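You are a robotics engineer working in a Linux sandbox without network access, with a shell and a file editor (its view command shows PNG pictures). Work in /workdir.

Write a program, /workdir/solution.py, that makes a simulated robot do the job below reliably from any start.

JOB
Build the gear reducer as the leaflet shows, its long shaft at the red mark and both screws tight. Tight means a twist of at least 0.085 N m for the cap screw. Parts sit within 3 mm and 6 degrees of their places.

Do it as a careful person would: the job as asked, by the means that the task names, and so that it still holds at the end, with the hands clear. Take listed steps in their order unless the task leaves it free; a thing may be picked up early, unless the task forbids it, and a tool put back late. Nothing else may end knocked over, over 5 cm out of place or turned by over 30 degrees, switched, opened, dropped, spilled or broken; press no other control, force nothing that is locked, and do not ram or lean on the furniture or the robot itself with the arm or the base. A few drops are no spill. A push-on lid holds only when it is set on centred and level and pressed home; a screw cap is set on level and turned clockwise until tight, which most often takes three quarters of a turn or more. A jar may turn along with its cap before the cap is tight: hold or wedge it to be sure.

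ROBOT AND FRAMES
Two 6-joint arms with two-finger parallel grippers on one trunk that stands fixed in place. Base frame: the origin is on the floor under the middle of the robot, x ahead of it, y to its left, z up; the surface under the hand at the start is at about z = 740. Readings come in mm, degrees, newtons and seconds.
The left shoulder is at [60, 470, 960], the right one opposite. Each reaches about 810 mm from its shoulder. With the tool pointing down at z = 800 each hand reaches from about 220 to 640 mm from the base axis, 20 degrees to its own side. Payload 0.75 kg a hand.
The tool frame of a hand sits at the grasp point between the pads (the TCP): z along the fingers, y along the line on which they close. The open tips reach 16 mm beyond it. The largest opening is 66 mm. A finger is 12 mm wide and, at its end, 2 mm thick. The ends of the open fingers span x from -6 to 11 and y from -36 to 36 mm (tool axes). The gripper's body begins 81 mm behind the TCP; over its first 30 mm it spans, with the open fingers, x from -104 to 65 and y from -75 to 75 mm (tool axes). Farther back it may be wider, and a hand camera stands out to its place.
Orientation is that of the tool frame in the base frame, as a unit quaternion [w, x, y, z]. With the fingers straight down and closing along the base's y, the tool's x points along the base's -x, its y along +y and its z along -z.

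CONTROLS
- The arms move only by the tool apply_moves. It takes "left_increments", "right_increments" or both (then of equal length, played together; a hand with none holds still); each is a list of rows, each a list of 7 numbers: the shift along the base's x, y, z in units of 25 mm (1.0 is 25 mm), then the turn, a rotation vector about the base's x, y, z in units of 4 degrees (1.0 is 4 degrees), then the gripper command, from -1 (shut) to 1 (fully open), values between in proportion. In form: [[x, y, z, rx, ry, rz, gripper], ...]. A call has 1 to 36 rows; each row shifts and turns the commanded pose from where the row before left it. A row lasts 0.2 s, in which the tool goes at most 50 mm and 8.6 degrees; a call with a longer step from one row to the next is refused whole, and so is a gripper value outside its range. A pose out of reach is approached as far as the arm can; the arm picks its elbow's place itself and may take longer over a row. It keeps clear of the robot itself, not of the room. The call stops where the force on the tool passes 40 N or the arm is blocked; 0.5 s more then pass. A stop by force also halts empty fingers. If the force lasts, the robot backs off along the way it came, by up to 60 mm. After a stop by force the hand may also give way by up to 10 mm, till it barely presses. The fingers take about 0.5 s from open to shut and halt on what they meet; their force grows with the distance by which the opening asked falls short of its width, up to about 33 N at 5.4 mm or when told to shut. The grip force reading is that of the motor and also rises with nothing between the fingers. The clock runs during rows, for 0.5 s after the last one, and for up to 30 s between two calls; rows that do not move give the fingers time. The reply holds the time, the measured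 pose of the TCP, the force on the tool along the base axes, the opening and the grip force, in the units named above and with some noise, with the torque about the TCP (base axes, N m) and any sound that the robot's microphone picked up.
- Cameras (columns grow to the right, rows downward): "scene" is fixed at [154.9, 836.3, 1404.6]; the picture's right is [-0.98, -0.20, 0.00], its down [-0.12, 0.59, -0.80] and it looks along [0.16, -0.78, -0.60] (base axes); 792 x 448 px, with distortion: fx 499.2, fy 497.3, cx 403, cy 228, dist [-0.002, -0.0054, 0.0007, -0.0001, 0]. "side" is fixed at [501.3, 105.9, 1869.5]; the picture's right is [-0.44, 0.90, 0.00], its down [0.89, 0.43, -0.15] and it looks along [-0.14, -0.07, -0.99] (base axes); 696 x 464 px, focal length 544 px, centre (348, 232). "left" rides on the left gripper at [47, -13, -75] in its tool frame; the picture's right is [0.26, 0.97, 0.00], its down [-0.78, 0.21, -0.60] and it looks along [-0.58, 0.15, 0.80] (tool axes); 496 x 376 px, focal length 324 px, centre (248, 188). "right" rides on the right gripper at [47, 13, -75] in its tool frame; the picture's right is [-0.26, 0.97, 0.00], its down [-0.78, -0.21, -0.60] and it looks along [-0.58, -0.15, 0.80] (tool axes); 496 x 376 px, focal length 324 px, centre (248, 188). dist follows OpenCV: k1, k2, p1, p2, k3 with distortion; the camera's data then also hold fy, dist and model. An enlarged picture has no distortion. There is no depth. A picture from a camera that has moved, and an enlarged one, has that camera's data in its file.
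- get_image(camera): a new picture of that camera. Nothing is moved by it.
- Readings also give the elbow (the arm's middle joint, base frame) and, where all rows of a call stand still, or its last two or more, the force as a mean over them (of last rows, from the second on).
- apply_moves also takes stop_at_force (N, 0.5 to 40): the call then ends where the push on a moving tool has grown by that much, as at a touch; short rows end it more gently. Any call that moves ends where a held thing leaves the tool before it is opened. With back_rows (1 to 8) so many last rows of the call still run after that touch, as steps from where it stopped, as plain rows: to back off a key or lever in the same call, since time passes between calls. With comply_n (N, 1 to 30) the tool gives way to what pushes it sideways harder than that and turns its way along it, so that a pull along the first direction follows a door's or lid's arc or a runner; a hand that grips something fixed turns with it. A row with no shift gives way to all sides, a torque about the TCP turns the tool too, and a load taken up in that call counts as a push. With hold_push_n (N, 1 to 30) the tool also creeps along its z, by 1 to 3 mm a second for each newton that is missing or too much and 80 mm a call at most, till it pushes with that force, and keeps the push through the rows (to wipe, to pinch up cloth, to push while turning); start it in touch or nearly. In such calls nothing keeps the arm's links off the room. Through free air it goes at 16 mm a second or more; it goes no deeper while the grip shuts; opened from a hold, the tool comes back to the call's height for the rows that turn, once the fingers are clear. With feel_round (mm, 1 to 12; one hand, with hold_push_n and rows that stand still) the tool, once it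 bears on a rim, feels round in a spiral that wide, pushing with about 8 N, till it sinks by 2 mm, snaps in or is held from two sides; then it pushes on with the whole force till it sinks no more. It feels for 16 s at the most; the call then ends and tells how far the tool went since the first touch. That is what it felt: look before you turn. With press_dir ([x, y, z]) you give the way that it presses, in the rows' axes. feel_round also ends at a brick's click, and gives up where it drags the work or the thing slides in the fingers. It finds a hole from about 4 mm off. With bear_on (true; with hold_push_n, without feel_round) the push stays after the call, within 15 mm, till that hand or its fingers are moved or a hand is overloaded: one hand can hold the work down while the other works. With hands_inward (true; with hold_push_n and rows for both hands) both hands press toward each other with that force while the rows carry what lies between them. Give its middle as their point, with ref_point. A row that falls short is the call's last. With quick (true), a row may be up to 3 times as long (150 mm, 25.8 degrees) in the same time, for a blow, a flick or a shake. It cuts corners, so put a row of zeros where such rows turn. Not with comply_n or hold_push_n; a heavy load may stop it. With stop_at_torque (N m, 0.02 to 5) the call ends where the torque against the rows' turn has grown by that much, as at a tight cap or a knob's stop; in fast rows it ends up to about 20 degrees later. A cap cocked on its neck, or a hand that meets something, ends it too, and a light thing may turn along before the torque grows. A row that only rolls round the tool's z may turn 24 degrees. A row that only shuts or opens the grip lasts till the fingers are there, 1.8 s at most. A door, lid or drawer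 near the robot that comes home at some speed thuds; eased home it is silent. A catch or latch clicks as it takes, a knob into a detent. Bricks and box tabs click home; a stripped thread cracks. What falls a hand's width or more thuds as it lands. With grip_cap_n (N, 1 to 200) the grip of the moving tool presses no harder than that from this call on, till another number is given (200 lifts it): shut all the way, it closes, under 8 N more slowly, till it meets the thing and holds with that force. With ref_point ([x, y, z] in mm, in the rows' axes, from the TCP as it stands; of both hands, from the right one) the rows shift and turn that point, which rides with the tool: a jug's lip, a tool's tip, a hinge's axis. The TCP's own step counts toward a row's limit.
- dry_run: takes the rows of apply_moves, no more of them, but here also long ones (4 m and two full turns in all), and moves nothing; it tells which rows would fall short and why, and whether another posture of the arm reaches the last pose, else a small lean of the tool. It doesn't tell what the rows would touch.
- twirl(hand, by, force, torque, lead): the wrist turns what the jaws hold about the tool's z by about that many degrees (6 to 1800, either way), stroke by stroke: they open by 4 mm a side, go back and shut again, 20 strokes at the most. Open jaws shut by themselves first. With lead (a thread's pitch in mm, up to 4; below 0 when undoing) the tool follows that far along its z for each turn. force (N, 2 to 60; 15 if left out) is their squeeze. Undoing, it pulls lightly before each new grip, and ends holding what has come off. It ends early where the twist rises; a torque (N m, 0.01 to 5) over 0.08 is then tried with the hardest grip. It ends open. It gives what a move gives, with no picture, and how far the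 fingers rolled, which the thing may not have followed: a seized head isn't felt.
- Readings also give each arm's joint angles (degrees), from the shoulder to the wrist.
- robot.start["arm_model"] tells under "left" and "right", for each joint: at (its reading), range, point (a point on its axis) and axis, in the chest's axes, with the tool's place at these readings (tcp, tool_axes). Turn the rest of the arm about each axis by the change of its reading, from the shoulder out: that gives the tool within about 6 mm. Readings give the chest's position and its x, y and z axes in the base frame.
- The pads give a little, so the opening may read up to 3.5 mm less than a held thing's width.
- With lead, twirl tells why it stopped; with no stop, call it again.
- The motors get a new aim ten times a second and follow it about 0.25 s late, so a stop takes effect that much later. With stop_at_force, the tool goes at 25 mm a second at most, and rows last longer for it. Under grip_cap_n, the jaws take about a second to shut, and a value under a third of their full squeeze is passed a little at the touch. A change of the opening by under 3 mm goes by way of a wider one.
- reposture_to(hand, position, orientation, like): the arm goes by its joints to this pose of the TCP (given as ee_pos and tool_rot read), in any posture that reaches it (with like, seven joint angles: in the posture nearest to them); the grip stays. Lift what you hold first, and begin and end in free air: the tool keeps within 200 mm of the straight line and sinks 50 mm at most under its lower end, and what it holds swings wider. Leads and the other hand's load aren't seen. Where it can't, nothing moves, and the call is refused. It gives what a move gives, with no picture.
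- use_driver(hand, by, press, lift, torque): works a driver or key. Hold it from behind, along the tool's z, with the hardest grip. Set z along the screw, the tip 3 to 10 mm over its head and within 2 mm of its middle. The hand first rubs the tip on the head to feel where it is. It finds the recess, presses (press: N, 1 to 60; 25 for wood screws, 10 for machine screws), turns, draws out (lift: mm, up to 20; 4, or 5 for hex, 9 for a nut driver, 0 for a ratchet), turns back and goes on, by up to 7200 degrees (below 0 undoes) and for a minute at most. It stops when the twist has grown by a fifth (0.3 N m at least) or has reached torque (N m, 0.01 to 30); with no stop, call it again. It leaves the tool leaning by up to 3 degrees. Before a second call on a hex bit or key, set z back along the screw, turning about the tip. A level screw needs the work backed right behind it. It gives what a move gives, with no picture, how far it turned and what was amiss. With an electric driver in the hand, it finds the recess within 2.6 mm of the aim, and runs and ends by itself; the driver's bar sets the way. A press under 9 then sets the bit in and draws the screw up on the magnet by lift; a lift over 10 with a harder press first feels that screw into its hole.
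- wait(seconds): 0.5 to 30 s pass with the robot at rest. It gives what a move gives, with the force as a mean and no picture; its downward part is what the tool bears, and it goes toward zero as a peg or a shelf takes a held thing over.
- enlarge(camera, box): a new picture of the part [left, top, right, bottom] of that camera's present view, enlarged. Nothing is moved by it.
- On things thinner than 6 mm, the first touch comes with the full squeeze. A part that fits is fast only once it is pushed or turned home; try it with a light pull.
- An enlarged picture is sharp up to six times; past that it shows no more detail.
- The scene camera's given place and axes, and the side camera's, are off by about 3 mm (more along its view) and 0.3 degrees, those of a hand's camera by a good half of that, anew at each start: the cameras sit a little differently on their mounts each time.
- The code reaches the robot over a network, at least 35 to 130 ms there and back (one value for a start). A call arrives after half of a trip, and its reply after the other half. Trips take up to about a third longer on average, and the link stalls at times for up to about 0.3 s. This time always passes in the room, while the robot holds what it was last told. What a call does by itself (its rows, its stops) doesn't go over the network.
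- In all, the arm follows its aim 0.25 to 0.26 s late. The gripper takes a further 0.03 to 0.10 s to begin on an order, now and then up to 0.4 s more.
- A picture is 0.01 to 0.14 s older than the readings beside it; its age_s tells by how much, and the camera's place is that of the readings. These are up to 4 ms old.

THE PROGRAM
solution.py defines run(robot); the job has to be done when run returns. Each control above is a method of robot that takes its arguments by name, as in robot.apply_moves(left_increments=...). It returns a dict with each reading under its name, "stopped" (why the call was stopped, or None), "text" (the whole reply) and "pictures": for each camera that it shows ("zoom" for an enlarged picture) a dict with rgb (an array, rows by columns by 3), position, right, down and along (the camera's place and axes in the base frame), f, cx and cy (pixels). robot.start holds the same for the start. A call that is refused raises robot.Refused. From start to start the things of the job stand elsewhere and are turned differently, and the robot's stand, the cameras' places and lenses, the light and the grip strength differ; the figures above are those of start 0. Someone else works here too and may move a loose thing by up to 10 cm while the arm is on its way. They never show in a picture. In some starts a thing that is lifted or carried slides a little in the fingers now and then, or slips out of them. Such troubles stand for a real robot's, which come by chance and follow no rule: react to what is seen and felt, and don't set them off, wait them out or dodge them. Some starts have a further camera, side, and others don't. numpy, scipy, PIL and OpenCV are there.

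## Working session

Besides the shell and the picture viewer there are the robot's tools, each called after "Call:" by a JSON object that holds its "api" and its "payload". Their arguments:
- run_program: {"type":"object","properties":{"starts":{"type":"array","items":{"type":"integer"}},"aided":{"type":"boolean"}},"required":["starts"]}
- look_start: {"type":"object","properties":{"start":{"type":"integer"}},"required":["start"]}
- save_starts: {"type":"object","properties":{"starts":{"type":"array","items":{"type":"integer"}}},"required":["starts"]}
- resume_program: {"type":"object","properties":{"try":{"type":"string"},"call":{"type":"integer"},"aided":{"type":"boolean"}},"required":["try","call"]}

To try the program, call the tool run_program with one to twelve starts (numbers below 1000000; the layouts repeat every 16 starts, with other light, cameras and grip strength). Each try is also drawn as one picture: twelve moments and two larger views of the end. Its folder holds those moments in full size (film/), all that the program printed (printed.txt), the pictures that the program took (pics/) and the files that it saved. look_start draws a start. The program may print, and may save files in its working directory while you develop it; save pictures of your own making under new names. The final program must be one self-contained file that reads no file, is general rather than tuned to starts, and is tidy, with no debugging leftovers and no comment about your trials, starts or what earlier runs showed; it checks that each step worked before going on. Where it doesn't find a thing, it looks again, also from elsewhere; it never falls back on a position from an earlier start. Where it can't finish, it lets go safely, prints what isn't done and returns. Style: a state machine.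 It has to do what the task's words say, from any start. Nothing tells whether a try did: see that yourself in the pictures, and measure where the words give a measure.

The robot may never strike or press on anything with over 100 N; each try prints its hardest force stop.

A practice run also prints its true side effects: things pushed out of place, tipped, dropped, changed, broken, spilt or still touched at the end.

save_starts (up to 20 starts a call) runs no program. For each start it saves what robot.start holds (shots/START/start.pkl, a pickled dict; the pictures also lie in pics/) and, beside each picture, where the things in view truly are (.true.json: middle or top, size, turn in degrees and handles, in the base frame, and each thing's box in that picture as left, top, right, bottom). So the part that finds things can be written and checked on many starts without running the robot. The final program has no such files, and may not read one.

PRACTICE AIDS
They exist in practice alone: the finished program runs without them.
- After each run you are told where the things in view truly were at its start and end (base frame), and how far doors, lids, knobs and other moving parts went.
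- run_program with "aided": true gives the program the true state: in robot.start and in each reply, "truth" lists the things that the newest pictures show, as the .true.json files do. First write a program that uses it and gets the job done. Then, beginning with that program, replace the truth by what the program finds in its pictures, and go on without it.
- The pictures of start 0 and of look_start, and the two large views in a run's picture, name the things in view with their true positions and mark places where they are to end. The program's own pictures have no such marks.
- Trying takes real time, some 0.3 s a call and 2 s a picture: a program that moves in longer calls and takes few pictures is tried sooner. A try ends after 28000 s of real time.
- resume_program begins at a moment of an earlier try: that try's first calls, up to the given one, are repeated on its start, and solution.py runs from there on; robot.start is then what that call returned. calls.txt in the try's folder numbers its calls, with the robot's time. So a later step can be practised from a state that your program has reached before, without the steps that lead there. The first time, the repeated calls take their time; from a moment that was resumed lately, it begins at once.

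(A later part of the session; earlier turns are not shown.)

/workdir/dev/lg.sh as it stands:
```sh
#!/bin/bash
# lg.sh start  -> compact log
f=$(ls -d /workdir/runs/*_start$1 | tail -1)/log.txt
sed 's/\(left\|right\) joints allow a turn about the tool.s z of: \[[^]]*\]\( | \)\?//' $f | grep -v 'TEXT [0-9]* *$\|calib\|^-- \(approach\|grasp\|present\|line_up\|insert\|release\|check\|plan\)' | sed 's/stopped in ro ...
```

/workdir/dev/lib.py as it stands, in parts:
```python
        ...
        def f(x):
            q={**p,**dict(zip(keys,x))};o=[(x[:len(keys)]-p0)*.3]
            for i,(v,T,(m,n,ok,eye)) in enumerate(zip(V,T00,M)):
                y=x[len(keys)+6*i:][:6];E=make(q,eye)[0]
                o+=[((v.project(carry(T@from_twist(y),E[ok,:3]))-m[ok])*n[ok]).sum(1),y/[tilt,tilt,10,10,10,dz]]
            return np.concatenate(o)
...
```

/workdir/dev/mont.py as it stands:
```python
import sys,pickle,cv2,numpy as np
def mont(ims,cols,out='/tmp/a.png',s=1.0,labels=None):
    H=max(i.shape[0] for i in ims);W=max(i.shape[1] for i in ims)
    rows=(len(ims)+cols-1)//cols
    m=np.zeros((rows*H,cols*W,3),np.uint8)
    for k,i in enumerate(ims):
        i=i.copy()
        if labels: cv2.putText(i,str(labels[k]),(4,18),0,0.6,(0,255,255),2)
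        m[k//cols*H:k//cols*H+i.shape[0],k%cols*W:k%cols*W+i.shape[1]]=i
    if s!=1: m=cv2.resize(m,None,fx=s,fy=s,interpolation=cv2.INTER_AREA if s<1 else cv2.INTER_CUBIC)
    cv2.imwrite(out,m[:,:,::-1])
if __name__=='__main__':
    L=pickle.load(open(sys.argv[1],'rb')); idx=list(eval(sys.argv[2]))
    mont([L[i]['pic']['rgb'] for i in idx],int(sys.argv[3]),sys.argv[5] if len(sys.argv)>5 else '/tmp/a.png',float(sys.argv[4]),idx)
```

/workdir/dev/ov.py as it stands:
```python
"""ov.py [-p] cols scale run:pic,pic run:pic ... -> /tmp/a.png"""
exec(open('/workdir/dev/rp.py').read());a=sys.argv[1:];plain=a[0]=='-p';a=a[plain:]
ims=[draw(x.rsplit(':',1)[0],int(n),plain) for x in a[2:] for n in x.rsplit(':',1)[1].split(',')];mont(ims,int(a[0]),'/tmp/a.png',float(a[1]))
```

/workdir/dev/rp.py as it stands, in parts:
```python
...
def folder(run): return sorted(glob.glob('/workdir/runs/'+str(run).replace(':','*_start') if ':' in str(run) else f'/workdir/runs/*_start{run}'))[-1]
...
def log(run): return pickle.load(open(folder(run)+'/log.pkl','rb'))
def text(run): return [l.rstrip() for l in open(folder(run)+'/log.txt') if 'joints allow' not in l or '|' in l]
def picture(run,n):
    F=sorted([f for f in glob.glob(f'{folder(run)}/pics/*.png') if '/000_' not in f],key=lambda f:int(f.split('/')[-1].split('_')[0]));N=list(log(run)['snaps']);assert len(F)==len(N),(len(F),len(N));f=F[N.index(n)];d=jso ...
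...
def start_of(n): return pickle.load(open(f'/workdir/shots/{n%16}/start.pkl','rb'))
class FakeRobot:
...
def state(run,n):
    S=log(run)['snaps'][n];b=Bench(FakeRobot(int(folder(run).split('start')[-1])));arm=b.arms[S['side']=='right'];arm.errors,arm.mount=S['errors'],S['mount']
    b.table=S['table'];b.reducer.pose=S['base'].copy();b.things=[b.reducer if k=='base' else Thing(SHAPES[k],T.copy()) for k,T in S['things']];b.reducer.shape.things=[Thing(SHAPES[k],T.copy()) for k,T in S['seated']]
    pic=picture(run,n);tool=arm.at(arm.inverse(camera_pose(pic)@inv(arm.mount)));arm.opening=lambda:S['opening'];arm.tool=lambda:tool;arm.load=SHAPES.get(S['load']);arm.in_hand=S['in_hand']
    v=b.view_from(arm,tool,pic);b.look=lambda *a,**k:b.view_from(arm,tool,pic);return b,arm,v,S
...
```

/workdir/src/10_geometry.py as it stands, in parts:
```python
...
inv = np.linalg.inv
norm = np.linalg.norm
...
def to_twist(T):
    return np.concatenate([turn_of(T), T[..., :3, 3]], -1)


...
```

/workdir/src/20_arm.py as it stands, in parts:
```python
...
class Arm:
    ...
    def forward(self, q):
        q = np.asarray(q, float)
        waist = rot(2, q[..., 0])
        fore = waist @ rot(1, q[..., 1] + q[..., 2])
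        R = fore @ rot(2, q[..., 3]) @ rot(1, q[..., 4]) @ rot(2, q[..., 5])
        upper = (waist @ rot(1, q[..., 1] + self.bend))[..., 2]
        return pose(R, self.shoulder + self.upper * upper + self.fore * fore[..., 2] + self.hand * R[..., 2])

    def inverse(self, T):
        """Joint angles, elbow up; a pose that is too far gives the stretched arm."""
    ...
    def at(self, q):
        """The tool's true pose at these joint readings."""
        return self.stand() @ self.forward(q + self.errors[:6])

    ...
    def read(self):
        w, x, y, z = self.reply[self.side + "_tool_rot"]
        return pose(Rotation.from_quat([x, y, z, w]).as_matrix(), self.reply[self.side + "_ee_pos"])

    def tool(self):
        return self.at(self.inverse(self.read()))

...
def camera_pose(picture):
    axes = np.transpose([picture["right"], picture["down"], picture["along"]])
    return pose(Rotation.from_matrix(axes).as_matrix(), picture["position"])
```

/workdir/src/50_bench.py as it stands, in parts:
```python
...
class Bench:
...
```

View /tmp/a.png

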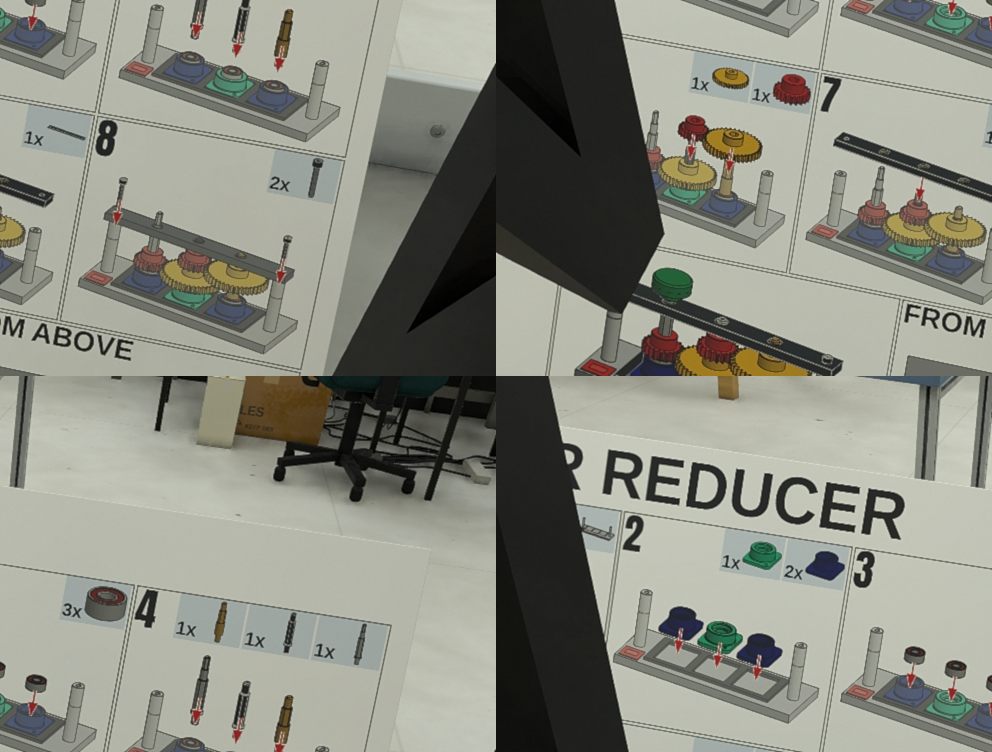

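```bash
cd /workdir; dev/lg.sh 145 | awk '/===== strokes/{f=1} f' | cut -c1-230 | head -70
```

```text
===== strokes right 30.0 96.98 -23.02
  base 0.79 178 [0.6 -0. 0.3 1.6 0.5 0.1] [p1044]
   part screw 0.27 14 [-119.6 0.6 116. ] -159.8 was [-118. 1.8] -159.8 [p1046]
   part screw 0.16 8 [-118.4 5.2 115.4] -159.8 was [-118. 1.8] -159.8 [p1048]
  stroke 120.16 120.16 8.6 [-12.1 -11.8 -0.2] [0.05, 0.08, 0.02] None
   part screw 0.32 11 [-114.1 1.2 114.1] -159.8 was [-118. 1.8] -159.8 [p1056]
!!!! Setback("the screw's head wasn't caught")
-- recover r screw t 1848.0 call 1059
-- tighten r screw t 1850.5 call 1061
===== strokes right 40.0 102.01 -27.99
  base 0.28 76 [0.1 -0.4 -0.3 16.4 -10.7 1.6] [p1064]
  base 0.74 170 [0. 0. -0.4 -5.2 -0.1 0.2] [p1066]
   part screw 0.82 41 [-116.6 -0.5 115.4] -159.8 was [-118. 1.8] -159.8 [p1068]
   part screw 0.78 39 [-116.4 -0.7 115.6] -159.8 was [-116.6 -0.5] -159.8 [p1070]
  stroke 130.83 130.83 7.4 [-2.2 -4.5 0. ] [0.09, 0.05, 0.06] None
   part screw 0.22 8 [-117.4 0.2 118.1] -159.8 was [-116.4 -0.7] -159.8 [p1077]
  stroke 260.79 129.96 7.6 [-7.7 -10.4 0. ] [-0.03, -0.01, 0.05] None
   part screw 0.2 10 [-117.2 -3.8 116. ] -159.8 was [-116.4 -0.7] -159.8 [p1083]
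!!!! Setback("the screw's head wasn't caught")
-- recover r screw t 1893.0 call 1083
-- tighten r screw t 1896.0 call 1085
===== strokes right 40.0 101.66 -28.34
  base 0.31 90 [-0.7 0.9 0.3 54.1 -19.5 -0.2] [p1088]
  base 0.7 194 [0. -0. 0.3 -3.7 -1.1 0.1] [p1090]
   part screw 0.94 46 [-116.1 -2.1 115.5] -159.8 was [-116.4 -0.7] -159.8 [p1092]
   part screw 0.84 42 [-117. -1.2 115.2] -159.8 was [-116.1 -2.1] -159.8 [p1094]
  stroke 129.89 129.89 8.3 [-7.8 -9.3 -0.8] [-0.01, 0.06, 0.06] None
   part screw 0.28 10 [-119.1 1.2 119.9] -159.8 was [-117. -1.2] -159.8 [p1099]
      TEXT 1103 the held thing left the tool
  stroke 258.62 128.73 0.2 [3. 6.4 0.2] [-0.01, 0.06, -0.05] the held thing left the tool
   part screw 0.37 17 [-114.3 -3.8 109.7] -159.8 was [-117. -1.2] -159.8 [p1107]
!!!! Setback('the right hand met something on its way')
-- recover r screw t 1938.8 call 1107
-- tighten r screw t 1940.4 call 1108
===== strokes right 30.0 91.24 -23.76
  base 0.36 79 [0. -0.2 -0.4 99.8 -18. 0.4] [p1111]
  base 0.7 195 [-0.1 -0.1 -1.1 -5.2 1.6 -0. ] [p1113]
   part screw 0.88 42 [-118. 1. 113.8] -159.8 was [-117. -1.2] -159.8 [p1115]
   part screw 0.88 42 [-118.1 1.4 113.6] -159.8 was [-118. 1.] -159.8 [p1117]
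  stroke 115.07 115.07 8.5 [-6.3 -6.4 0.5] [0.13, 0.01, 0.02] None
   part screw 0.88 42 [-118.3 1.8 113.5] -159.8 was [-118.1 1.4] -159.8 [p1124]
  stroke 230.14 115.07 7.9 [-5.1 -4.2 2.3] [-0.03, 0.05, 0.05] None
   part screw 0.88 42 [-118.2 1.8 113.2] -159.8 was [-118.3 1.8] -159.8 [p1129]
  stroke 345.33 115.19 7.7 [-6.3 -6.3 1.3] [0.1, -0.02, 0.05] None
   part screw 0.88 42 [-118.2 2.1 112.9] -159.8 was [-118.2 1.8] -159.8 [p1134]
  stroke 460.63 115.3 7.5 [-7.5 -6. 2.2] [0.11, 0.03, 0.02] None
   part screw 0.9 43 [-118.5 2.3 112.7] -159.8 was [-118.2 2.1] -159.8 [p1139]
  stroke 576.04 115.41 8.3 [-3.3 -2.3 0.7] [0.03, 0.02, 0.03] None
   part screw 0.88 42 [-118.4 2.6 112.1] -159.8 was [-118.5 2.3] -159.8 [p1146]
  stroke 691.46 115.42 7.7 [-8.6 -6.2 5.3] [0.03, 0.08, 0.04] None
   part screw 0.85 41 [-118.8 2.4 112.1] -159.8 was [-118.4 2.6] -159.8 [p1154]
  stroke 807.01 115.55 7.6 [-5.9 -5.8 2.1] [0.07, -0.07, 0.05] None
   part screw 0.87 40 [-118.6 2.8 111.7] -159.8 was [-118.8 2.4] -159.8 [p1160]
  stroke 922.05 115.05 7.7 [-7.2 -6.6 1.2] [0.08, -0.01, 0.03] None
   part screw 0.87 40 [-118.8 3.1 110.9] -159.8 was [-118.6 2.8] -159.8 [p1165]
  stroke 1037.23 115.18 7.8 [-6.9 -6.2 1.8] [0.04, -0.01, 0.03] None
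   part screw 0.87 40 [-118.6 3.4 111. ] -159.8 was [-118.8 3.1] -159.8 [p1171]
  stroke 1152.41 115.18 7.7 [-6. -7.5 1.8] [0.07, -0.03, 0.03] None
   part screw 0.87 40 [-118.7 3.7 110.7] -159.8 was [-118.6 3.4] -159.8 [p1176]
  stroke 1267.67 115.26 8.4 [-4.9 -4.9 -0.4] [0.13, 0.0, 0.03] None
   part screw 0.87 40 [-118.9 3.9 110.3] -159.8 was [-118.7 3.7] -159.8 [p1181]
  stroke 1382.67 115.0 8.3 [-4.6 -6.3 0.3] [0.06, -0.06, 0.03] None
   part screw 0.89 41 [-118.9 4. 110. ] -159.8 was [-118.9 3.9] -159.8 [p1187]
  stroke 1497.91 115.24 8.4 [-5.2 -5. 0.1] [0.1, -0.1, 0.05] None
   part screw 0.96 44 [-119.3 4.2 109.9] -159.8 was [-118.9 4. ] -159.8 [p1193]
  stroke 1613.08 115.16 8.5 [-5.9 -6. 0.6] [0.11, -0.07, 0.1] None
   part screw 0.96 44 [-119.3 4.3 109.5] -159.8 was [-119.3 4.2] -159.8 [p1199]
  stroke 1727.97 114.9 8.2 [-3.3 -5.9 0.7] [-0.08, -0.04, 0.06] None
   part screw 1.0 46 [-119.5 4.8 109.4] -159.8 was [-119.3 4.3] -159.8 [p1205]
      TEXT 1206 the torque grew by the amount asked
```

```bash
cd /workdir; grep -- '^-- \(plan\|calibrate\|take_stock\|tighten\|finish\)' runs/022_start144/log.txt | awk '{printf "%s %s%s t=%s; ", $2,$4,$5,$(NF-2)}'; echo; grep -- '^-- ' runs/022_start144/log.txt | awk '{t=$(NF-2); if(p!=""){s[p]+=t-pt;n[p]++}; p=$2; pt=t} END{for(k in s) print k, n[k], s[k]}'
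```

```text
calibrate bluehousing t=0; take_stock bluehousing t=63.6; plan bluehousing t=126.5; plan greenhousing t=233.5; plan bluehousing t=283.2; plan bearingt t=499.8; plan bearingt t=552.8; plan bearingt t=598.5; plan longshaft t=639.2; plan shortshaft t=679.2; plan steppedshaft t=731.6; plan steppedshaft t=738.5; plan smallgear t=798.7; plan largegear t=862.8; plan smallgear t=971.7; plan largegear t=1023.9; plan largegear t=1040.4; take_stock largegear t=1040.4; plan largegear t=1043.5; plan bridgebar t=1088.0; plan screwt t=1147.2; plan screwt t=1188.8; plan screwt t=1239.8; plan screwt t=1306.3; tighten screwt t=1306.3; plan screwt t=1502.0; tighten screwt t=1502.0; plan handwheel t=1686.4; plan handwheel t=1731.8; plan []t t=1789.5; finish []t t=1789.5; 
insert 18 548
calibrate 1 63.6
tighten 2 380.1
check 17 0
present 20 129.7
take_stock 2 66
approach 21 175.4
find_base 1 0
grasp 19 179.8
set_down 2 44.3
release 17 112.2
recover 4 14.8
plan 25 0
line_up 18 75.6
```

```bash
cd /workdir; cat > /tmp/m.py <<'P'
exec(open('/workdir/dev/rp.py').read())
np.set_printoptions(suppress=True, precision=1, linewidth=250)
L=log(145);M=L['moves']
b,arm,v,S=state(145,1070)
big=[i for i,m in enumerate(M) if m[5]==45]
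for i in range(big[0]-3,big[0]+34):
    side,here,path,aim,there,speed,load,F,Mo,free=M[i]
    T=arm.at(path[-1]);U=arm.at(there)
    print(i,speed,'goal',path[-1],'miss',there-path[-1],'xyz',U[:3,3]-T[:3,3],'F',F,'rng',np.abs(path).max(0)[[3,4,5]],np.abs(path).min(0)[[2,4]])
print(start_of(145)['arm_model']['right']['range'])
P
python3 /tmp/m.py
```

```text
670 20.0 goal [ 27.1  65.5  22.6  30.6  84.  -71. ] miss [-0.   1.4 -1.7 -0.1  1.   0.5] xyz [-0.6 -0.6 -5.6] F [-1.4 -1.8  0.7] rng [30.6 84.  71. ] [22.6 83.2]
671 20.0 goal [ 27.1  65.5  22.6  30.6  84.  -71. ] miss [-0.1 -1.7  2.7  0.3 -1.7 -0.7] xyz [ 1.4 -0.3  5. ] F [ 7.5  4.1 -1.6] rng [30.6 85.  71. ] [20.9 84. ]
672 20.0 goal [ 27.1  65.5  22.6  30.6  84.  -71. ] miss [-0.   0.2 -0.4 -0.1  0.   0. ] xyz [ 0.8 -0.  -0.4] F [1.7 0.7 0.8] rng [30.8 84.  71.7] [22.6 82.3]
673 45 goal [ 44.1  65.4  23.  -25.7  83.8  69.2] miss [-0.4 -1.3  3.9  0.7 -1.3  0.7] xyz [-2.6 -5.3 -8.9] F [-12.1 -11.8  -0.2] rng [30.6 84.5 70.7] [20.9 45.3]
674 45 goal [ 27.1  65.5  22.4  30.6  84.2 -70.9] miss [ 0.1  1.7 -1.9 -0.   1.6  0.4] xyz [-3.6 -0.3 -8.8] F [-0.3 -0.3 -0.1] rng [30.6 84.2 70.9] [22.4 45.5]
675 20.0 goal [ 27.1  65.5  22.6  30.6  84.  -71. ] miss [ 0.1 -0.2 -0.4 -0.1  0.   0. ] xyz [0.8 1.1 4.4] F [ 8.9  4.5 -0.9] rng [30.6 85.8 71. ] [20.5 84. ]
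676 20.0 goal [ 27.1  65.5  22.6  30.6  84.  -71. ] miss [ 0.   0.6  0.1  0.1 -0.1  0. ] xyz [-1.   0.  -6.4] F [6.  2.6 4. ] rng [30.6 84.  71. ] [22.2 84. ]
677 20.0 goal [ 27.1  65.5  22.6  30.6  84.  -71. ] miss [-0.   0.5 -1.9 -0.1  1.1  0.7] xyz [ 0.9 -0.1  4.9] F [ 4.   2.1 -1.2] rng [30.7 84.  71. ] [22.6 83.9]
678 6 goal [ 27.1  65.8  19.4  30.6  85.9 -70. ] miss [-0.   0.4 -0.7  0.1 -0.1  0.2] xyz [ 1.3  0.5 -0.7] F [2.6 1.9 0.1] rng [30.6 85.9 70.7] [19.4 84.6]
679 35.0 goal [ 16.4  57.7  37.1  42.8  85.5 -89.4] miss [-0.3 -2.3  0.8 -0.3 -0.1  0.3] xyz [ 1.8 -3.3 18.9] F [-6.7 -2.8 -0.3] rng [42.8 97.7 89.4] [18.8 85.5]
680 35.0 goal [ 55.1  31.8  75.1 -18.2  51.9  41.2] miss [ 0.   0.3  1.5  0.2 -2.5  0.6] xyz [-1.9  2.2 -9.7] F [ 3.7  4.9 -0.1] rng [42.4 85.9 89.1] [37.4 51.9]
681 35.0 goal [ 23.6  63.6  27.5  41.9  83.7 -81.4] miss [ 0.   0.3  0.5 -0.3 -0.1  0.2] xyz [-1.  -1.2 -6.2] F [ 3.8  1.8 -1.3] rng [41.9 94.  81.4] [24.  49.4]
682 7 goal [ 23.6  65.7  25.4  41.9  83.7 -81.4] miss [ 0.  -0.3 -0.1 -0.1 -0.4 -0.5] xyz [2.  0.6 3.8] F [-1.2  0.1  0.2] rng [41.9 83.7 81.4] [25.4 83.6]
683 20.0 goal [ 23.6  65.9  25.4  41.9  83.5 -81.5] miss [ 0.   1.  -0.9  0.   0.7  0.6] xyz [-1.8 -0.2 -6.4] F [-5.6 -2.5  0.6] rng [41.9 83.5 81.9] [25.3 83.3]
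684 20.0 goal [ 23.6  65.9  25.4  41.9  83.5 -81.5] miss [ 0.   0.5 -0.8  0.   0.2  0.2] xyz [ 0.6  0.4 -0.7] F [ 6.7  2.3 -1.7] rng [42.  84.2 81.5] [24.6 83.5]
685 45 goal [ 46.8  64.6  28.2 -37.1  81.9  79.9] miss [-0.8  0.9 -1.3  0.4  1.2 -0.6] xyz [ 3.7 -8.2 -3.9] F [-2.2 -4.5  0. ] rng [42.5 83.6 81.3] [24.6 27.3]
686 45 goal [ 23.6  65.9  25.3  41.9  83.6 -81.4] miss [ 0.1  0.7 -0.4  0.  -0.   0.1] xyz [-0.9  1.2 -5.2] F [ 3.4  1.  -0.1] rng [42.5 83.6 81.4] [25.3 27.5]
687 20.0 goal [ 23.6  65.9  25.4  41.9  83.5 -81.5] miss [ 0.  -0.4  0.7  0.  -0.3 -0.1] xyz [-0.4 -0.2  0.3] F [ 1.   0.4 -2.6] rng [42.  83.6 81.5] [24.9 83.5]
688 45 goal [ 46.8  64.6  28.2 -37.1  81.9  79.9] miss [-0.7  0.7 -1.1  0.2  1.5 -1.4] xyz [ 2.4 -8.6 -2.9] F [ -7.7 -10.4   0. ] rng [42.5 82.8 81.7] [27.2 27.3]
689 45 goal [ 23.6  65.9  25.3  41.9  83.6 -81.4] miss [ 0.1 -0.1  0.5 -0.1 -0.6 -0.2] xyz [ 0.4  0.9 -1.4] F [-2.3 -1.4 -0.3] rng [42.5 83.6 81.4] [25.3 27.5]
690 6 goal [ 23.6  67.   20.1  41.7  86.6 -79.3] miss [-0.1  1.2 -0.3  0.2 -0.  -0.1] xyz [ -0.6  -0.6 -11. ] F [ 5.3  3.1 -1.4] rng [42.  86.6 81.4] [20.1 84. ]
691 35.0 goal [ 16.   57.4  37.7  42.8  85.3 -89.6] miss [-0.2 -1.1 -0.2 -0.1  0.6  0.4] xyz [ 0.7 -1.7 12. ] F [-1.3  0.3 -2.5] rng [42.8 86.6 89.6] [19.8 85.3]
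692 35.0 goal [ 54.9  31.1  76.3 -18.4  51.4  41.5] miss [ 0.2 -0.  -0.7 -0.   0.8 -0.6] xyz [-0.3  0.9  3.6] F [ 4.6  5.1 -0.3] rng [42.7 87.3 89.1] [35.9 51.4]
693 35.0 goal [ 23.3  65.2  24.1  41.7  85.1 -80.2] miss [-0.2  0.4 -2.1  0.   0.8  0.8] xyz [ 3.2 -1.   6.9] F [ 4.1  1.2 -0.8] rng [41.7 94.  80.2] [24.  52.3]
694 7 goal [ 23.2  66.4  24.1  41.9  84.2 -81. ] miss [-0.  -0.5  1.6 -0.  -0.5 -0.4] xyz [-1.2 -1.2 -3.2] F [-2.9 -1.1 -0.3] rng [41.9 85.9 81. ] [22.  84.2]
695 45 goal [ 46.4  64.1  29.4 -37.2  81.3  80.3] miss [-0.6 -0.1  1.   0.3 -0.1 -0.4] xyz [ 1.5 -6.4 -5.5] F [-7.8 -9.3 -0.8] rng [42.6 84.4 81.2] [23.4 27.1]
696 45 goal [ 23.2  65.5  26.3  42.   83.3 -81.8] miss [ 0.1  1.4 -1.9  0.2  1.2  0.7] xyz [-1.7  1.  -4. ] F [-5.6 -2.5  0.1] rng [42.5 83.3 81.8] [26.3 27.3]
697 20.0 goal [ 23.2  65.5  26.4  42.   83.2 -81.9] miss [ 0.1 -1.   1.3 -0.2 -1.  -0.8] xyz [0.9 0.5 3.2] F [ 9.   2.7 -1.4] rng [42.2 84.5 81.9] [24.4 83.2]
698 20.0 goal [ 23.2  65.5  26.4  42.   83.2 -81.9] miss [-0.1  0.1 -0.4  0.2  0.3 -0. ] xyz [0.  0.1 2.1] F [-0.4 -0.7  0.9] rng [42.  83.2 82.7] [26.4 82.2]
699 20.0 goal [ 23.2  65.5  26.4  42.   83.2 -81.9] miss [-0.1  0.2 -0.7  0.2  0.2  0.4] xyz [0.9 0.1 1.6] F [ 0.2  0.2 -1.2] rng [42.2 83.5 82. ] [26.  83.2]
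700 45 goal [ 46.4  64.1  29.4 -37.2  81.3  80.3] miss [ 0.2 -0.6  2.3 -0.1 -1.9  0.3] xyz [-1.6  2.8 -5.7] F [3.  6.4 0.2] rng [42.6 83.7 81.1] [25.8 27.1]
701 45 goal [ 23.2  65.5  26.3  42.   83.3 -81.8] miss [-0.7  3.4 -8.6  0.1  4.3  7.2] xyz [ 5.7 -4.  10.1] F [-1.8 -1.4 -0.1] rng [42.5 83.3 81.8] [26.3 27.1]
702 20.0 goal [ 23.2  65.5  26.4  42.   83.2 -81.9] miss [-0.5 -0.8 -2.1  0.1  0.3  1.8] xyz [ 8.3 -2.1 20.7] F [ 2.7  1.2 -1.2] rng [42.1 87.5 81.9] [17.6 83.2]
703 6 goal [ 22.7  65.6  19.5  41.7  86.4 -77.6] miss [ 0.   1.5 -1.6  0.1  0.6  0.9] xyz [-0.6  0.6 -8. ] F [ 3.3  1.5 -0.4] rng [42.1 86.4 80.1] [19.5 83.5]
704 35.0 goal [ 23.1  51.7  44.8  31.2  75.8 -73.5] miss [-0.2 -0.6  0.2  0.   0.9  0.5] xyz [-1.6 -3.1  4.3] F [-5.5 -2.2 -0.9] rng [41.8 93.1 76.7] [18.  75.8]
705 35.0 goal [ 54.6  30.8  76.9 -18.5  51.2  41.7] miss [ 0.1  0.1 -0.4 -0.2  0.2 -0.1] xyz [0.5 1.4 2. ] F [ 3.4  5.8 -0.6] rng [31.2 79.3 73. ] [42.5 51.2]
706 35.0 goal [ 26.4  56.2  38.1  30.3  76.2 -69.4] miss [-0.1 -0.1 -0.3 -0.2  0.2  0.3] xyz [ 1.4 -1.2  2.9] F [ 0.3 -0.6  0.4] rng [30.3 81.5 69.4] [32.3 51.4]
[[-175.0, 175.0], [-104.0, 70.0], [0.0, 0.0], [2.0, 178.0], [-175.0, 175.0], [-105.0, 126.0], [-175.0, 175.0]]
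```

```bash
cd /workdir; python3 dev/ov.py 3 0.8 145:1044,1046,1048,1056,1068,1070,1077,1083,1099; sed -n 1040,1060p runs/022_start145/calls.txt | cut -c1-150
```

```text
1040 1817.8 s enlarge
1041 1822.5 s apply_moves
1042 1826.7 s apply_moves
1043 1826.8 s get_image
1044 1828.4 s apply_moves
1045 1828.4 s enlarge
1046 1829.9 s apply_moves
1047 1830.0 s enlarge
1048 1831.6 s apply_moves
1049 1832.7 s apply_moves
1050 1833.9 s apply_moves
1051 1835.0 s apply_moves
1052 1837.8 s apply_moves
1053 1839.8 s apply_moves
1054 1842.5 s apply_moves
1055 1842.6 s enlarge
1056 1844.0 s apply_moves
1057 1845.3 s apply_moves
1058 1846.7 s apply_moves
1059 1848.0 s apply_moves
1060 1849.2 s apply_moves
```

View /tmp/a.png

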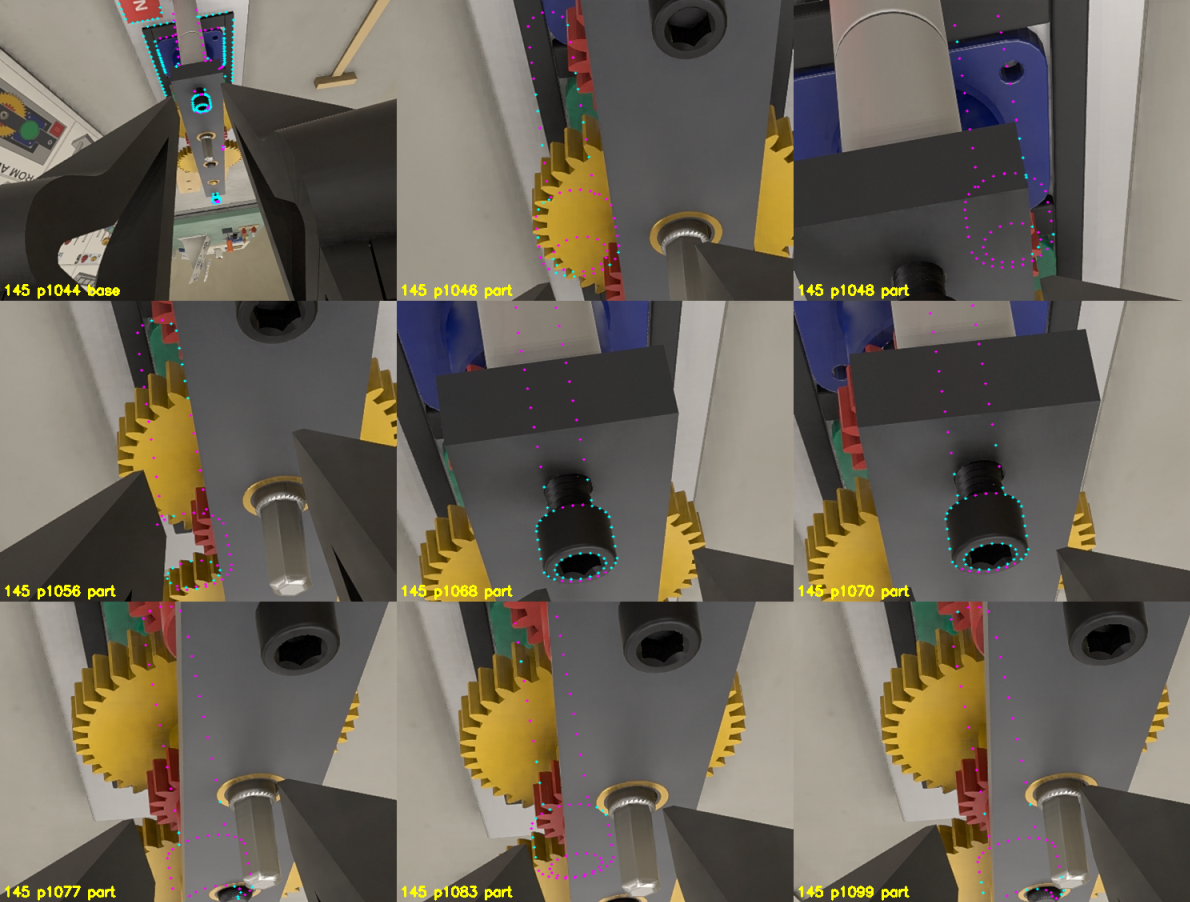

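```bash
cd /workdir; cat > /tmp/m.py <<'P'
exec(open('/workdir/dev/rp.py').read())
np.set_printoptions(suppress=True, precision=1, linewidth=250)
for n in (1046,1048,1056,1068,1070,1077,1083,1099,1115,1124):
    b,arm,v,S=state(145,n);pic=picture(145,n)
    read=camera_pose(pic)@inv(arm.mount)
    print(n,arm.inverse(read),v.tool[:3,3],'fk-ik',to_twist(inv(read)@arm.forward(arm.inverse(read))),{k:pic[k] for k in pic if k in('age_s','f','cx','cy')})
print(arm.upper,arm.fore,arm.hand,arm.bend, arm.errors)
P
python3 /tmp/m.py
```

```text
1046 [ 27.3  67.4  17.   30.6  88.2 -69.2] [568.8 -85.1 875.7] fk-ik [-0. -0.  0. -0.  0. -0.] {'f': 989.0, 'cx': 289.2, 'cy': 561.1, 'age_s': 0.044}
1048 [ 27.1  63.6  23.9  30.3  83.1 -71.1] [575.  -85.7 880.4] fk-ik [-0.  0.  0.  0.  0. -0.] {'f': 1082.6, 'cx': 214.8, 'cy': 627.8, 'age_s': 0.025}
1056 [ 27.3  66.9  21.2  30.6  85.5 -70.7] [567.6 -85.7 858.4] fk-ik [-0.  0.  0.  0.  0. -0.] {'f': 963.5, 'cx': 279.1, 'cy': 413.4, 'age_s': 0.018}
1068 [ 23.7  63.6  28.2  41.7  83.7 -81.1] [570.2 -94.  875.9] fk-ik [-0. -0. -0.  0.  0. -0.] {'f': 972.1, 'cx': 285.0, 'cy': 563.7, 'age_s': 0.023}
1070 [ 23.7  65.   26.1  41.9  83.1 -82.1] [575.5 -90.7 874.4] fk-ik [-0.  0.  0.  0.  0.  0.] {'f': 968.1, 'cx': 244.3, 'cy': 561.4, 'age_s': 0.023}
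1077 [ 23.8  66.6  25.3  42.1  83.6 -81.4] [572.8 -90.2 861.8] fk-ik [ 0. -0. -0. -0. -0.  0.] {'f': 931.1, 'cx': 262.8, 'cy': 466.4, 'age_s': 0.026}
1083 [ 23.7  65.7  25.9  41.9  83.1 -81.6] [574.6 -90.6 867.9] fk-ik [ 0. -0. -0.  0.  0.  0.] {'f': 930.6, 'cx': 253.2, 'cy': 498.7, 'age_s': 0.026}
1099 [ 23.3  66.8  24.6  42.2  84.4 -81.3] [574.4 -94.6 863.4] fk-ik [ 0. -0.  0.  0. -0.  0.] {'f': 933.4, 'cx': 274.5, 'cy': 474.5, 'age_s': 0.042}
1115 [ 26.3  56.2  37.5  30.1  76.8 -69. ] [572.8 -99.8 884.7] fk-ik [-0.  0.  0. -0.  0. -0.] {'f': 1113.2, 'cx': 255.2, 'cy': 645.6, 'age_s': 0.029}
1124 [ 26.5  55.1  43.2  30.8  72.5 -71. ] [ 568.4 -100.4  866.4] fk-ik [ 0. -0. -0. -0.  0.  0.] {'f': 985.4, 'cx': 245.7, 'cy': 485.7, 'age_s': 0.027}
305.84541847148853 300.02423235465506 199.72668825172067 11.227994039761416 [ 1.4 -0.2 -0.8 -2.6 -2.5  1.   0.1 -0.  -0.2 -0.6  0.6  2.  -0.2  0.5  0.  -1.1 -0.1 -0.3]
```

```bash
cd /workdir; cat > /tmp/m.py <<'P'
exec(open('/workdir/dev/rp.py').read())
import re
np.set_printoptions(suppress=True, precision=1, linewidth=250)
rows=[];mv=[]
for s in (144,145,146,147,148,149,151,153,154,155,156,157):
    L=log(s);F=sorted([f for f in glob.glob(f'{folder(s)}/pics/*.json') if '/000_' not in f and 'true' not in f],key=lambda f:int(f.split('/')[-1].split('_')[0]));N=list(L['snaps'])
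    b=Bench(FakeRobot(s))
    for l in text(s):
        m=re.match(r'\s+(part \D+|base |inspect \D+|seated )([\d.]+) (\d+).*\[p(\d+)\]',l)
        if not m: continue
        n=int(m[4]);S=L['snaps'][n];arm=b.arms[S['side']=='right'];d=json.load(open(F[N.index(n)]))
        q=arm.inverse(camera_pose(d)@inv(S['mount']))
        rows.append((s,n,m[1].split()[0],float(m[2]),q[1],q[2],S['load']))
    for side,here,path,aim,there,speed,load,Fo,Mo,free in L['moves']:
        arm=b.arms[side=='right']
        if free: mv.append((path[-1][1],path[-1][2],norm(arm.forward(there)[:3,3]-arm.forward(path[-1])[:3,3]),speed,norm(arm.forward(here)[:3,3]-arm.forward(path[-1])[:3,3])))
for r in rows:
    if r[5]<36 and not(r[0]==145 and r[1]>1040): print(r[:3],r[3],round(r[4]),round(r[5]),r[6])
mv=np.array(mv)
for a,c in((0,24),(24,28),(28,32),(32,38),(38,46),(46,60),(60,80),(80,150)):
    k=(mv[:,1]>a)&(mv[:,1]<=c);s=k&(mv[:,4]<10);print(a,c,k.sum(),np.percentile(mv[k,2],[50,90]),'short',s.sum(),s.any() and np.percentile(mv[s,2],[50,90]))
for a,c in((-60,0),(0,20),(20,35),(35,45),(45,55),(55,60),(60,64),(64,70)):
    k=(mv[:,0]>a)&(mv[:,0]<=c);s=k&(mv[:,4]<10);print('sh',a,c,k.sum(),np.percentile(mv[k,2],[50,90]),'short',s.sum(),s.any() and np.percentile(mv[s,2],[50,90]))
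P
python3 /tmp/m.py
```

```text
(144, 340, 'base') 0.88 55 33 bearing
(144, 341, 'part') 0.93 55 33 bearing
(145, 880, 'base') 0.74 59 29 bridge bar
(145, 881, 'part') 0.0 59 29 bridge bar
(145, 882, 'part') 0.61 59 29 bridge bar
(145, 883, 'part') 0.54 59 29 bridge bar
(145, 911, 'base') 0.0 60 33 bridge bar
(145, 934, 'seated') 0.0 63 30 None
(145, 1020, 'base') 0.53 55 31 screw
(147, 209, 'seated') 0.64 63 33 None
(149, 466, 'base') 0.94 59 29 blue housing
(154, 405, 'part') 0.91 60 26 None
(154, 407, 'part') 0.98 59 32 None
(154, 412, 'part') 0.92 59 31 None
(154, 420, 'part') 0.98 59 32 None
(154, 425, 'part') 0.96 59 32 None
(154, 430, 'part') 0.93 58 32 None
(154, 438, 'part') 0.91 58 32 None
(154, 446, 'part') 0.91 58 32 None
(154, 454, 'part') 1.0 58 32 None
(154, 462, 'part') 0.93 59 32 None
(154, 469, 'part') 0.93 58 33 None
(154, 476, 'part') 0.98 59 32 None
(154, 481, 'part') 0.96 59 31 None
(154, 488, 'part') 0.96 59 32 None
(154, 494, 'part') 0.93 65 17 None
(154, 502, 'part') 0.98 59 32 None
(154, 508, 'part') 0.96 59 32 None
(154, 514, 'part') 0.96 58 34 None
(154, 519, 'part') 0.98 58 34 None
(154, 524, 'part') 0.98 58 33 None
(154, 530, 'part') 0.98 58 33 None
(156, 362, 'base') 0.0 58 31 screw
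(156, 379, 'seated') 0.0 58 34 None
0 24 15 [ 5.  10.2] short 7 [4.9 8.6]
24 28 54 [1.7 5.5] short 39 [1.3 2.8]
28 32 80 [1.4 4.1] short 63 [1.3 3.4]
32 38 137 [1.4 3.3] short 50 [1.4 3.7]
38 46 228 [1.6 4.1] short 112 [1.3 3.1]
46 60 642 [1.7 3.7] short 285 [1.6 3.4]
60 80 1000 [1.5 3.3] short 352 [1.3 2.7]
80 150 1640 [1.3 2.6] short 398 [1.2 2.2]
sh -60 0 263 [1.4 2.7] short 0 False
sh 0 20 505 [1.3 2.5] short 64 [1.1 2.3]
sh 20 35 969 [1.3 2.6] short 290 [1.2 2.2]
sh 35 45 716 [1.5 3. ] short 255 [1.3 2.8]
sh 45 55 813 [1.6 3.5] short 371 [1.4 3.1]
sh 55 60 307 [1.6 3.7] short 169 [1.5 3.2]
sh 60 64 160 [1.5 3.3] short 116 [1.3 3. ]
sh 64 70 63 [3.1 9. ] short 41 [2.  6.4]
```

```bash
cd /workdir; python3 dev/ov.py 3 0.8 145:880,881,911,934 156:362,379; grep -n "p362\]\|p379\]" -B3 -A4 runs/022_start156/log.txt | cut -c1-200
```

```text
240-   part bridge bar 0.92 45 [0.6 -0.7 101.9] 0.03 was [-0.7 1.3] 0.14 [p359]
241--- line_up r screw t 627.0 call 358
242-  held 0.83 43 [0.1 -0.1 -0. -0.2 -0.2 0.2] 8.9 [p361]
243:  base 0.0 0 [0. 0. 0. 0. 0. 0.] [p362]
244--- insert r screw t 630.6 call 361
245-   dip 0 29.5 [0. 0.] [-0.3 0.1 0. 0.3 -0.8 31.7] [0.1 0. 0. -0.3 1.2 23.9] [6.6 8.8 0.3]
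246-   dip 0 19.5 [0. 0.] [0.1 0. 0. 0.4 1.6 23.9] [0.1 0.2 -0.1 0.1 0.8 17.8] [5.7 8.3 -0.7]
247-   dip 1 19.5 [-0. -1.3] [-0.2 0.2 -0. -0.2 -1.4 24.6] [-0.1 -0.2 0.1 -0.1 -0.7 19.4] [-5. -5.3 -0.2]
--
252-  inserted [1.3 -1.8 0.1 -0.9 -1.3 2.9]
253--- release r screw t 651.7 call 374
254--- check r screw t 657.6 call 377
255:  seated 0.0 0 | 0.8 40 [0. 0.2 0. -0.3 0.5 2.2] | 0.79 41 [-0.3 0.6 0. -1. -0.2 2.7] [p379] []
256--- plan r screw t 657.6 call 378
257--- tighten r screw t 657.6 call 378
258-===== strokes right 0.0 182.87 -97.13
259-  base 0.77 230 [0.2 -0.1 -0.1 -1.4 0.6 -0.7] [p381]
```

View /tmp/a.png

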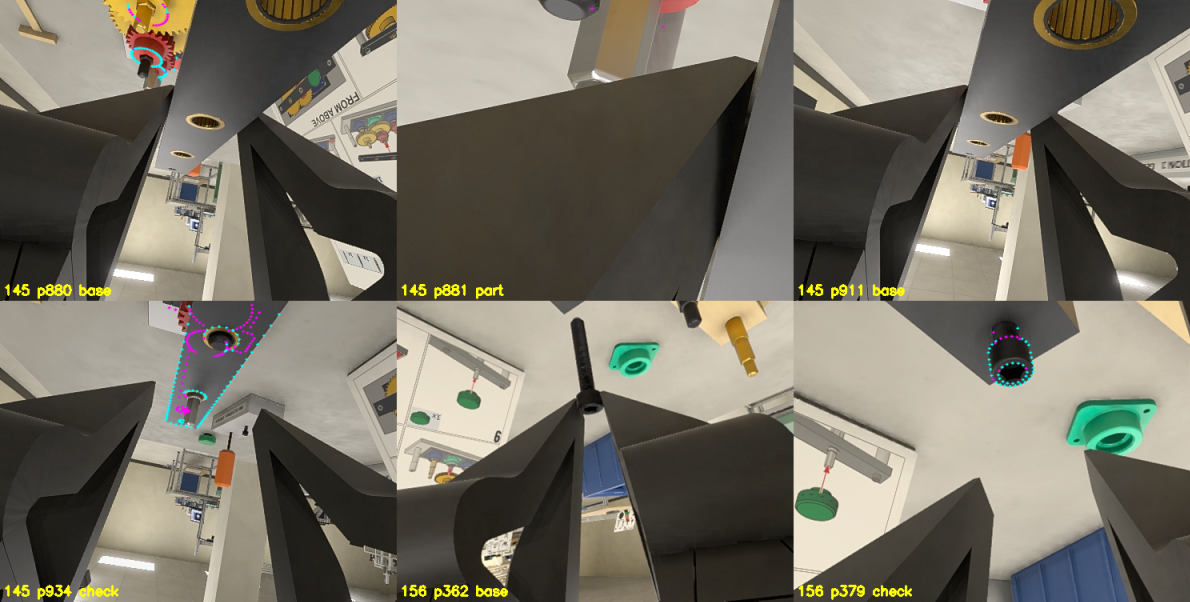

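```bash
cd /workdir; grep -n "def shapefit" -A32 dev/lib.py; dev/lg.sh 151 | awk '/slipped/{f=1} f' | cut -c1-200 | head -60
```

```text
18:def shapefit(V,Ts,make,p,fixed=(),reaches=(3,2,2),tilt=10,dz=10):
19-    keys=[k for k in p if k not in fixed];x=np.r_[[p[k] for k in keys],np.zeros(6*len(V))];p0=x[:len(keys)].copy();T00=list(Ts)
20-    for reach in reaches:
21-        M=[]
22-        for v,T in zip(V,Ts):
23-            eye=inv(T)[:3,3];E,bodies=make(p,eye);m,n,c=v.search(T,E,reach);W=v.T@T
24-            M.append((m,n,unhidden(E[:,:3],eye,bodies,-.45)&unhidden(carry(W,E[:,:3]),v.T[:3,3],v.screens,1)&(c>8)&v.inside(m),eye))
25-        def f(x):
26-            q={**p,**dict(zip(keys,x))};o=[(x[:len(keys)]-p0)*.3]
27-            for i,(v,T,(m,n,ok,eye)) in enumerate(zip(V,T00,M)):
28-                y=x[len(keys)+6*i:][:6];E=make(q,eye)[0]
29-                o+=[((v.project(carry(T@from_twist(y),E[ok,:3]))-m[ok])*n[ok]).sum(1),y/[tilt,tilt,10,10,10,dz]]
30-            return np.concatenate(o)
31-        from scipy.sparse import lil_matrix
32-        N=[M[i][2].sum()+6 for i in range(len(V))];S=lil_matrix((len(keys)+sum(N),len(x)));S[:,:len(keys)]=1;r0=len(keys)
33-        for i,n in enumerate(N): S[r0:r0+n,len(keys)+6*i:len(keys)+6*i+6]=1;r0+=n
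34-        from scipy.optimize._numdiff import approx_derivative,group_columns
35-        g=group_columns(S)
36-        r=least_squares(f,x,lambda x:approx_derivative(f,x,method='2-point',sparsity=(S,g)).toarray(),loss='cauchy',f_scale=reach/5,max_nfev=6);x=r.x
37-        p={**p,**dict(zip(keys,x))};Ts=[T@from_twist(x[len(keys)+6*i:][:6]) for i,T in enumerate(T00)]
38-    print({k:round(float(x),2) for k,x in p.items()},'med',np.median(abs(r.fun)).round(2))
39-    return p,Ts
40-def scatter(X,Y,C,title,w=320,h=240,big=None):
41-    im=np.full((h,w,3),255,np.uint8);x0,x1,y0,y1=min(X),max(X)+1e-6,min(Y),max(Y)+1e-6
42-    px=lambda x,y:(int(30+(x-x0)/(x1-x0)*(w-40)),int(h-20-(y-y0)/(y1-y0)*(h-45)))
43-    st=[s for s in(.05,.1,.2,.5,1,2,5,10,20,50,100) if (y1-y0)/s<9][0]
44-    for y in np.arange(np.ceil(y0/st),y1/st)*st: cv2.line(im,px(x0,y),px(x1,y),(215,215,215));cv2.putText(im,'%g'%round(y,2),(0,px(x0,y)[1]+4),0,.33,(0,0,0))
45-    for k,(x,y,c) in enumerate(zip(X,Y,C)): cv2.circle(im,px(x,y),4 if big is not None and big[k] else 2,{1:(220,0,0),-1:(0,0,220),0:(130,130,130)}[int(c)],1 if big is not None and big[k] else -1)
46-    cv2.putText(im,f'{title} x {x0:.2f}..{x1:.2f}',(30,14),0,.45,(0,0,0));return im
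!!!! Lost('the short shaft slipped from the fingers')
-- recover l short shaft t 874.1 call 489
-- take_stock l short shaft t 878.5 call 491
  identify short shaft 0.66 0.46 0.37 0.29 [496.2 -0.9 746.1] 8.1 100.11 [p507]
  identify short shaft 0.4 0.4 0.19 0.19 [355.2 -204.1 737.7] 20.88 0.69 [p511]
  identify short shaft 0.57 0.41 0.38 0.25 [352.4 -120.5 705.3] -125.55 89.57 [p512]
  identify small gear 0.42 0.42 0.26 0.26 [539. -250.5 740.8] -10.2 0.64 [p513]
  identify bearing 0.42 0.42 0.17 0.17 [671.3 -127. 742.8] -0.0 0.67 [p523]
  identify short shaft 0.7 0.35 0.48 0.25 [542.3 -199.3 758.6] -105.11 116.68 [p529]
  identify short shaft 0.56 0.39 0.22 0.2 [350.2 -124.2 733.1] -108.7 85.36 [p542]
  identify short shaft 0.42 0.42 0.16 0.17 [684.1 347.4 737.5] 34.71 1.16 [p550]
  identify short shaft 0.54 0.48 0.28 0.25 [695.1 401.6 762.3] -83.92 109.43 [p551]
  identify short shaft 0.41 0.4 0.42 0.42 [242.8 -328.1 770.7] -176.52 88.37 [p557]
  identify small gear 0.5 0.5 0.21 0.21 [536.3 -248.8 746.4] -6.35 1.33 [p560]
  stock ['short shaft']
!!!! Setback('not found: short shaft')
-- recover l short shaft t 1050.0 call 559
-- take_stock l short shaft t 1053.6 call 560
  identify short shaft 0.44 0.45 0.35 0.36 [200.9 -244.2 743. ] -51.83 4.98 [p569]
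  identify blue housing 0.5 0.38 0.25 0.21 [718.3 392.9 736.8] -87.32 0.11 [p573]
  identify short shaft 0.43 0.43 0.3 0.3 [197.1 259.6 739.6] 29.89 2.32 [p578]
  identify short shaft 0.8 0.56 0.67 0.32 [385.3 266.9 755. ] -17.83 90.58 [p583]
  identify small gear 0.45 0.45 0.23 0.23 [540. -252.6 734.7] -3.49 2.96 [p589]
  identify short shaft 0.41 0.37 0.12 0.11 [710.9 -326.6 742.2] 14.99 87.11 [p596]
  identify short shaft 0.61 0.47 0.33 0.22 [675.3 423. 761.4] 48.28 108.47 [p600]
  identify short shaft 0.57 0.35 0.31 0.18 [735. 404. 746.3] 44.42 117.34 [p601]
  identify short shaft 0.57 0.41 0.38 0.29 [497.6 5.1 753.6] -14.45 107.95 [p604]
  identify bearing 0.44 0.44 0.24 0.24 [668.6 -124.8 745.7] -0.01 1.45 [p607]
  identify small gear 0.55 0.36 0.32 0.22 [540.2 -246.5 738.2] -1.28 2.3 [p613]
  identify short shaft 0.42 0.39 0.34 0.34 [242.8 -330.4 777.2] 173.41 87.94 [p616]
  identify short shaft 0.42 0.4 0.09 0.09 [653.5 -323.3 748.3] 27.79 99.43 [p628]
  stock ['short shaft']
!!!! Setback('not found: short shaft')
-- recover l short shaft t 1227.1 call 627
-- take_stock l short shaft t 1232.0 call 628
  identify short shaft 0.42 0.42 0.14 0.14 [722.8 -329.4 748.7] 0.08 98.96 [p633]
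  identify short shaft 0.46 0.47 0.49 0.5 [358.4 -223.2 733.5] 64.3 0.66 [p636]
  identify short shaft 0.44 0.43 0.25 0.25 [360.6 -255.4 755.5] 105.89 107.21 [p637]
  identify short shaft 0.77 0.44 0.42 0.26 [268.9 612.7 782.3] -87.09 126.41 [p647]
  identify short shaft 0.46 0.43 0.18 0.17 [682.2 334.9 762. ] 34.59 123.53 [p650]
  identify short shaft 0.58 0.36 0.13 0.08 [296.1 -233.9 748.1] -24.95 93.82 [p656]
  identify short shaft 0.43 0.43 0.33 0.33 [242.8 -330.3 775.3] 178.14 88.29 [p659]
  identify small gear 0.46 0.46 0.21 0.21 [536.7 -249.8 743.5] -6.88 2.19 [p662]
  identify short shaft 0.49 0.58 0.25 0.23 [347. -125.9 722.4] -105.15 89.68 [p665]
  identify small gear 0.44 0.44 0.21 0.21 [537.9 -246.7 745.6] -5.03 2.06 [p666]
  identify short shaft 0.42 0.49 0.14 0.15 [197.8 -42.2 742.3] 113.03 94.3 [p669]
  identify small gear 0.44 0.44 0.22 0.22 [535.8 -262.1 740.7] 13.76 2.7 [p672]
  identify bearing 0.42 0.42 0.24 0.24 [669.1 -126.3 744.2] -0.01 1.57 [p678]
  identify short shaft 0.41 0.41 0.28 0.29 [197.6 258.4 735.4] 31.25 1.22 [p681]
  identify short shaft 0.47 0.44 0.17 0.15 [649.2 -325.2 751.1] 31.68 98.91 [p685]
  stock ['short shaft']
!!!! Setback('not found: short shaft')
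-- recover l short shaft t 1400.5 call 698
-- take_stock l short shaft t 1403.8 call 699
  identify blue housing 0.42 0.38 0.27 0.24 [720.7 393.2 735. ] -87.52 0.11 [p710]
  identify short shaft 0.43 0.43 0.24 0.24 [352.5 -202.9 735.6] 9.27 0.8 [p722]
  identify short shaft 0.62 0.56 0.39 0.23 [357.3 -124.8 748. ] -121.41 102.69 [p723]
  identify small gear 0.45 0.45 0.25 0.25 [540.3 -247.8 727.3] -0.38 1.51 [p724]
  identify short shaft 0.54 0.56 0.14 0.13 [805.7 326.3 751.3] -12.11 99.73 [p730]
  identify short shaft 0.61 0.47 0.42 0.38 [503.1 4.9 750.1] 5.37 105.67 [p739]
```

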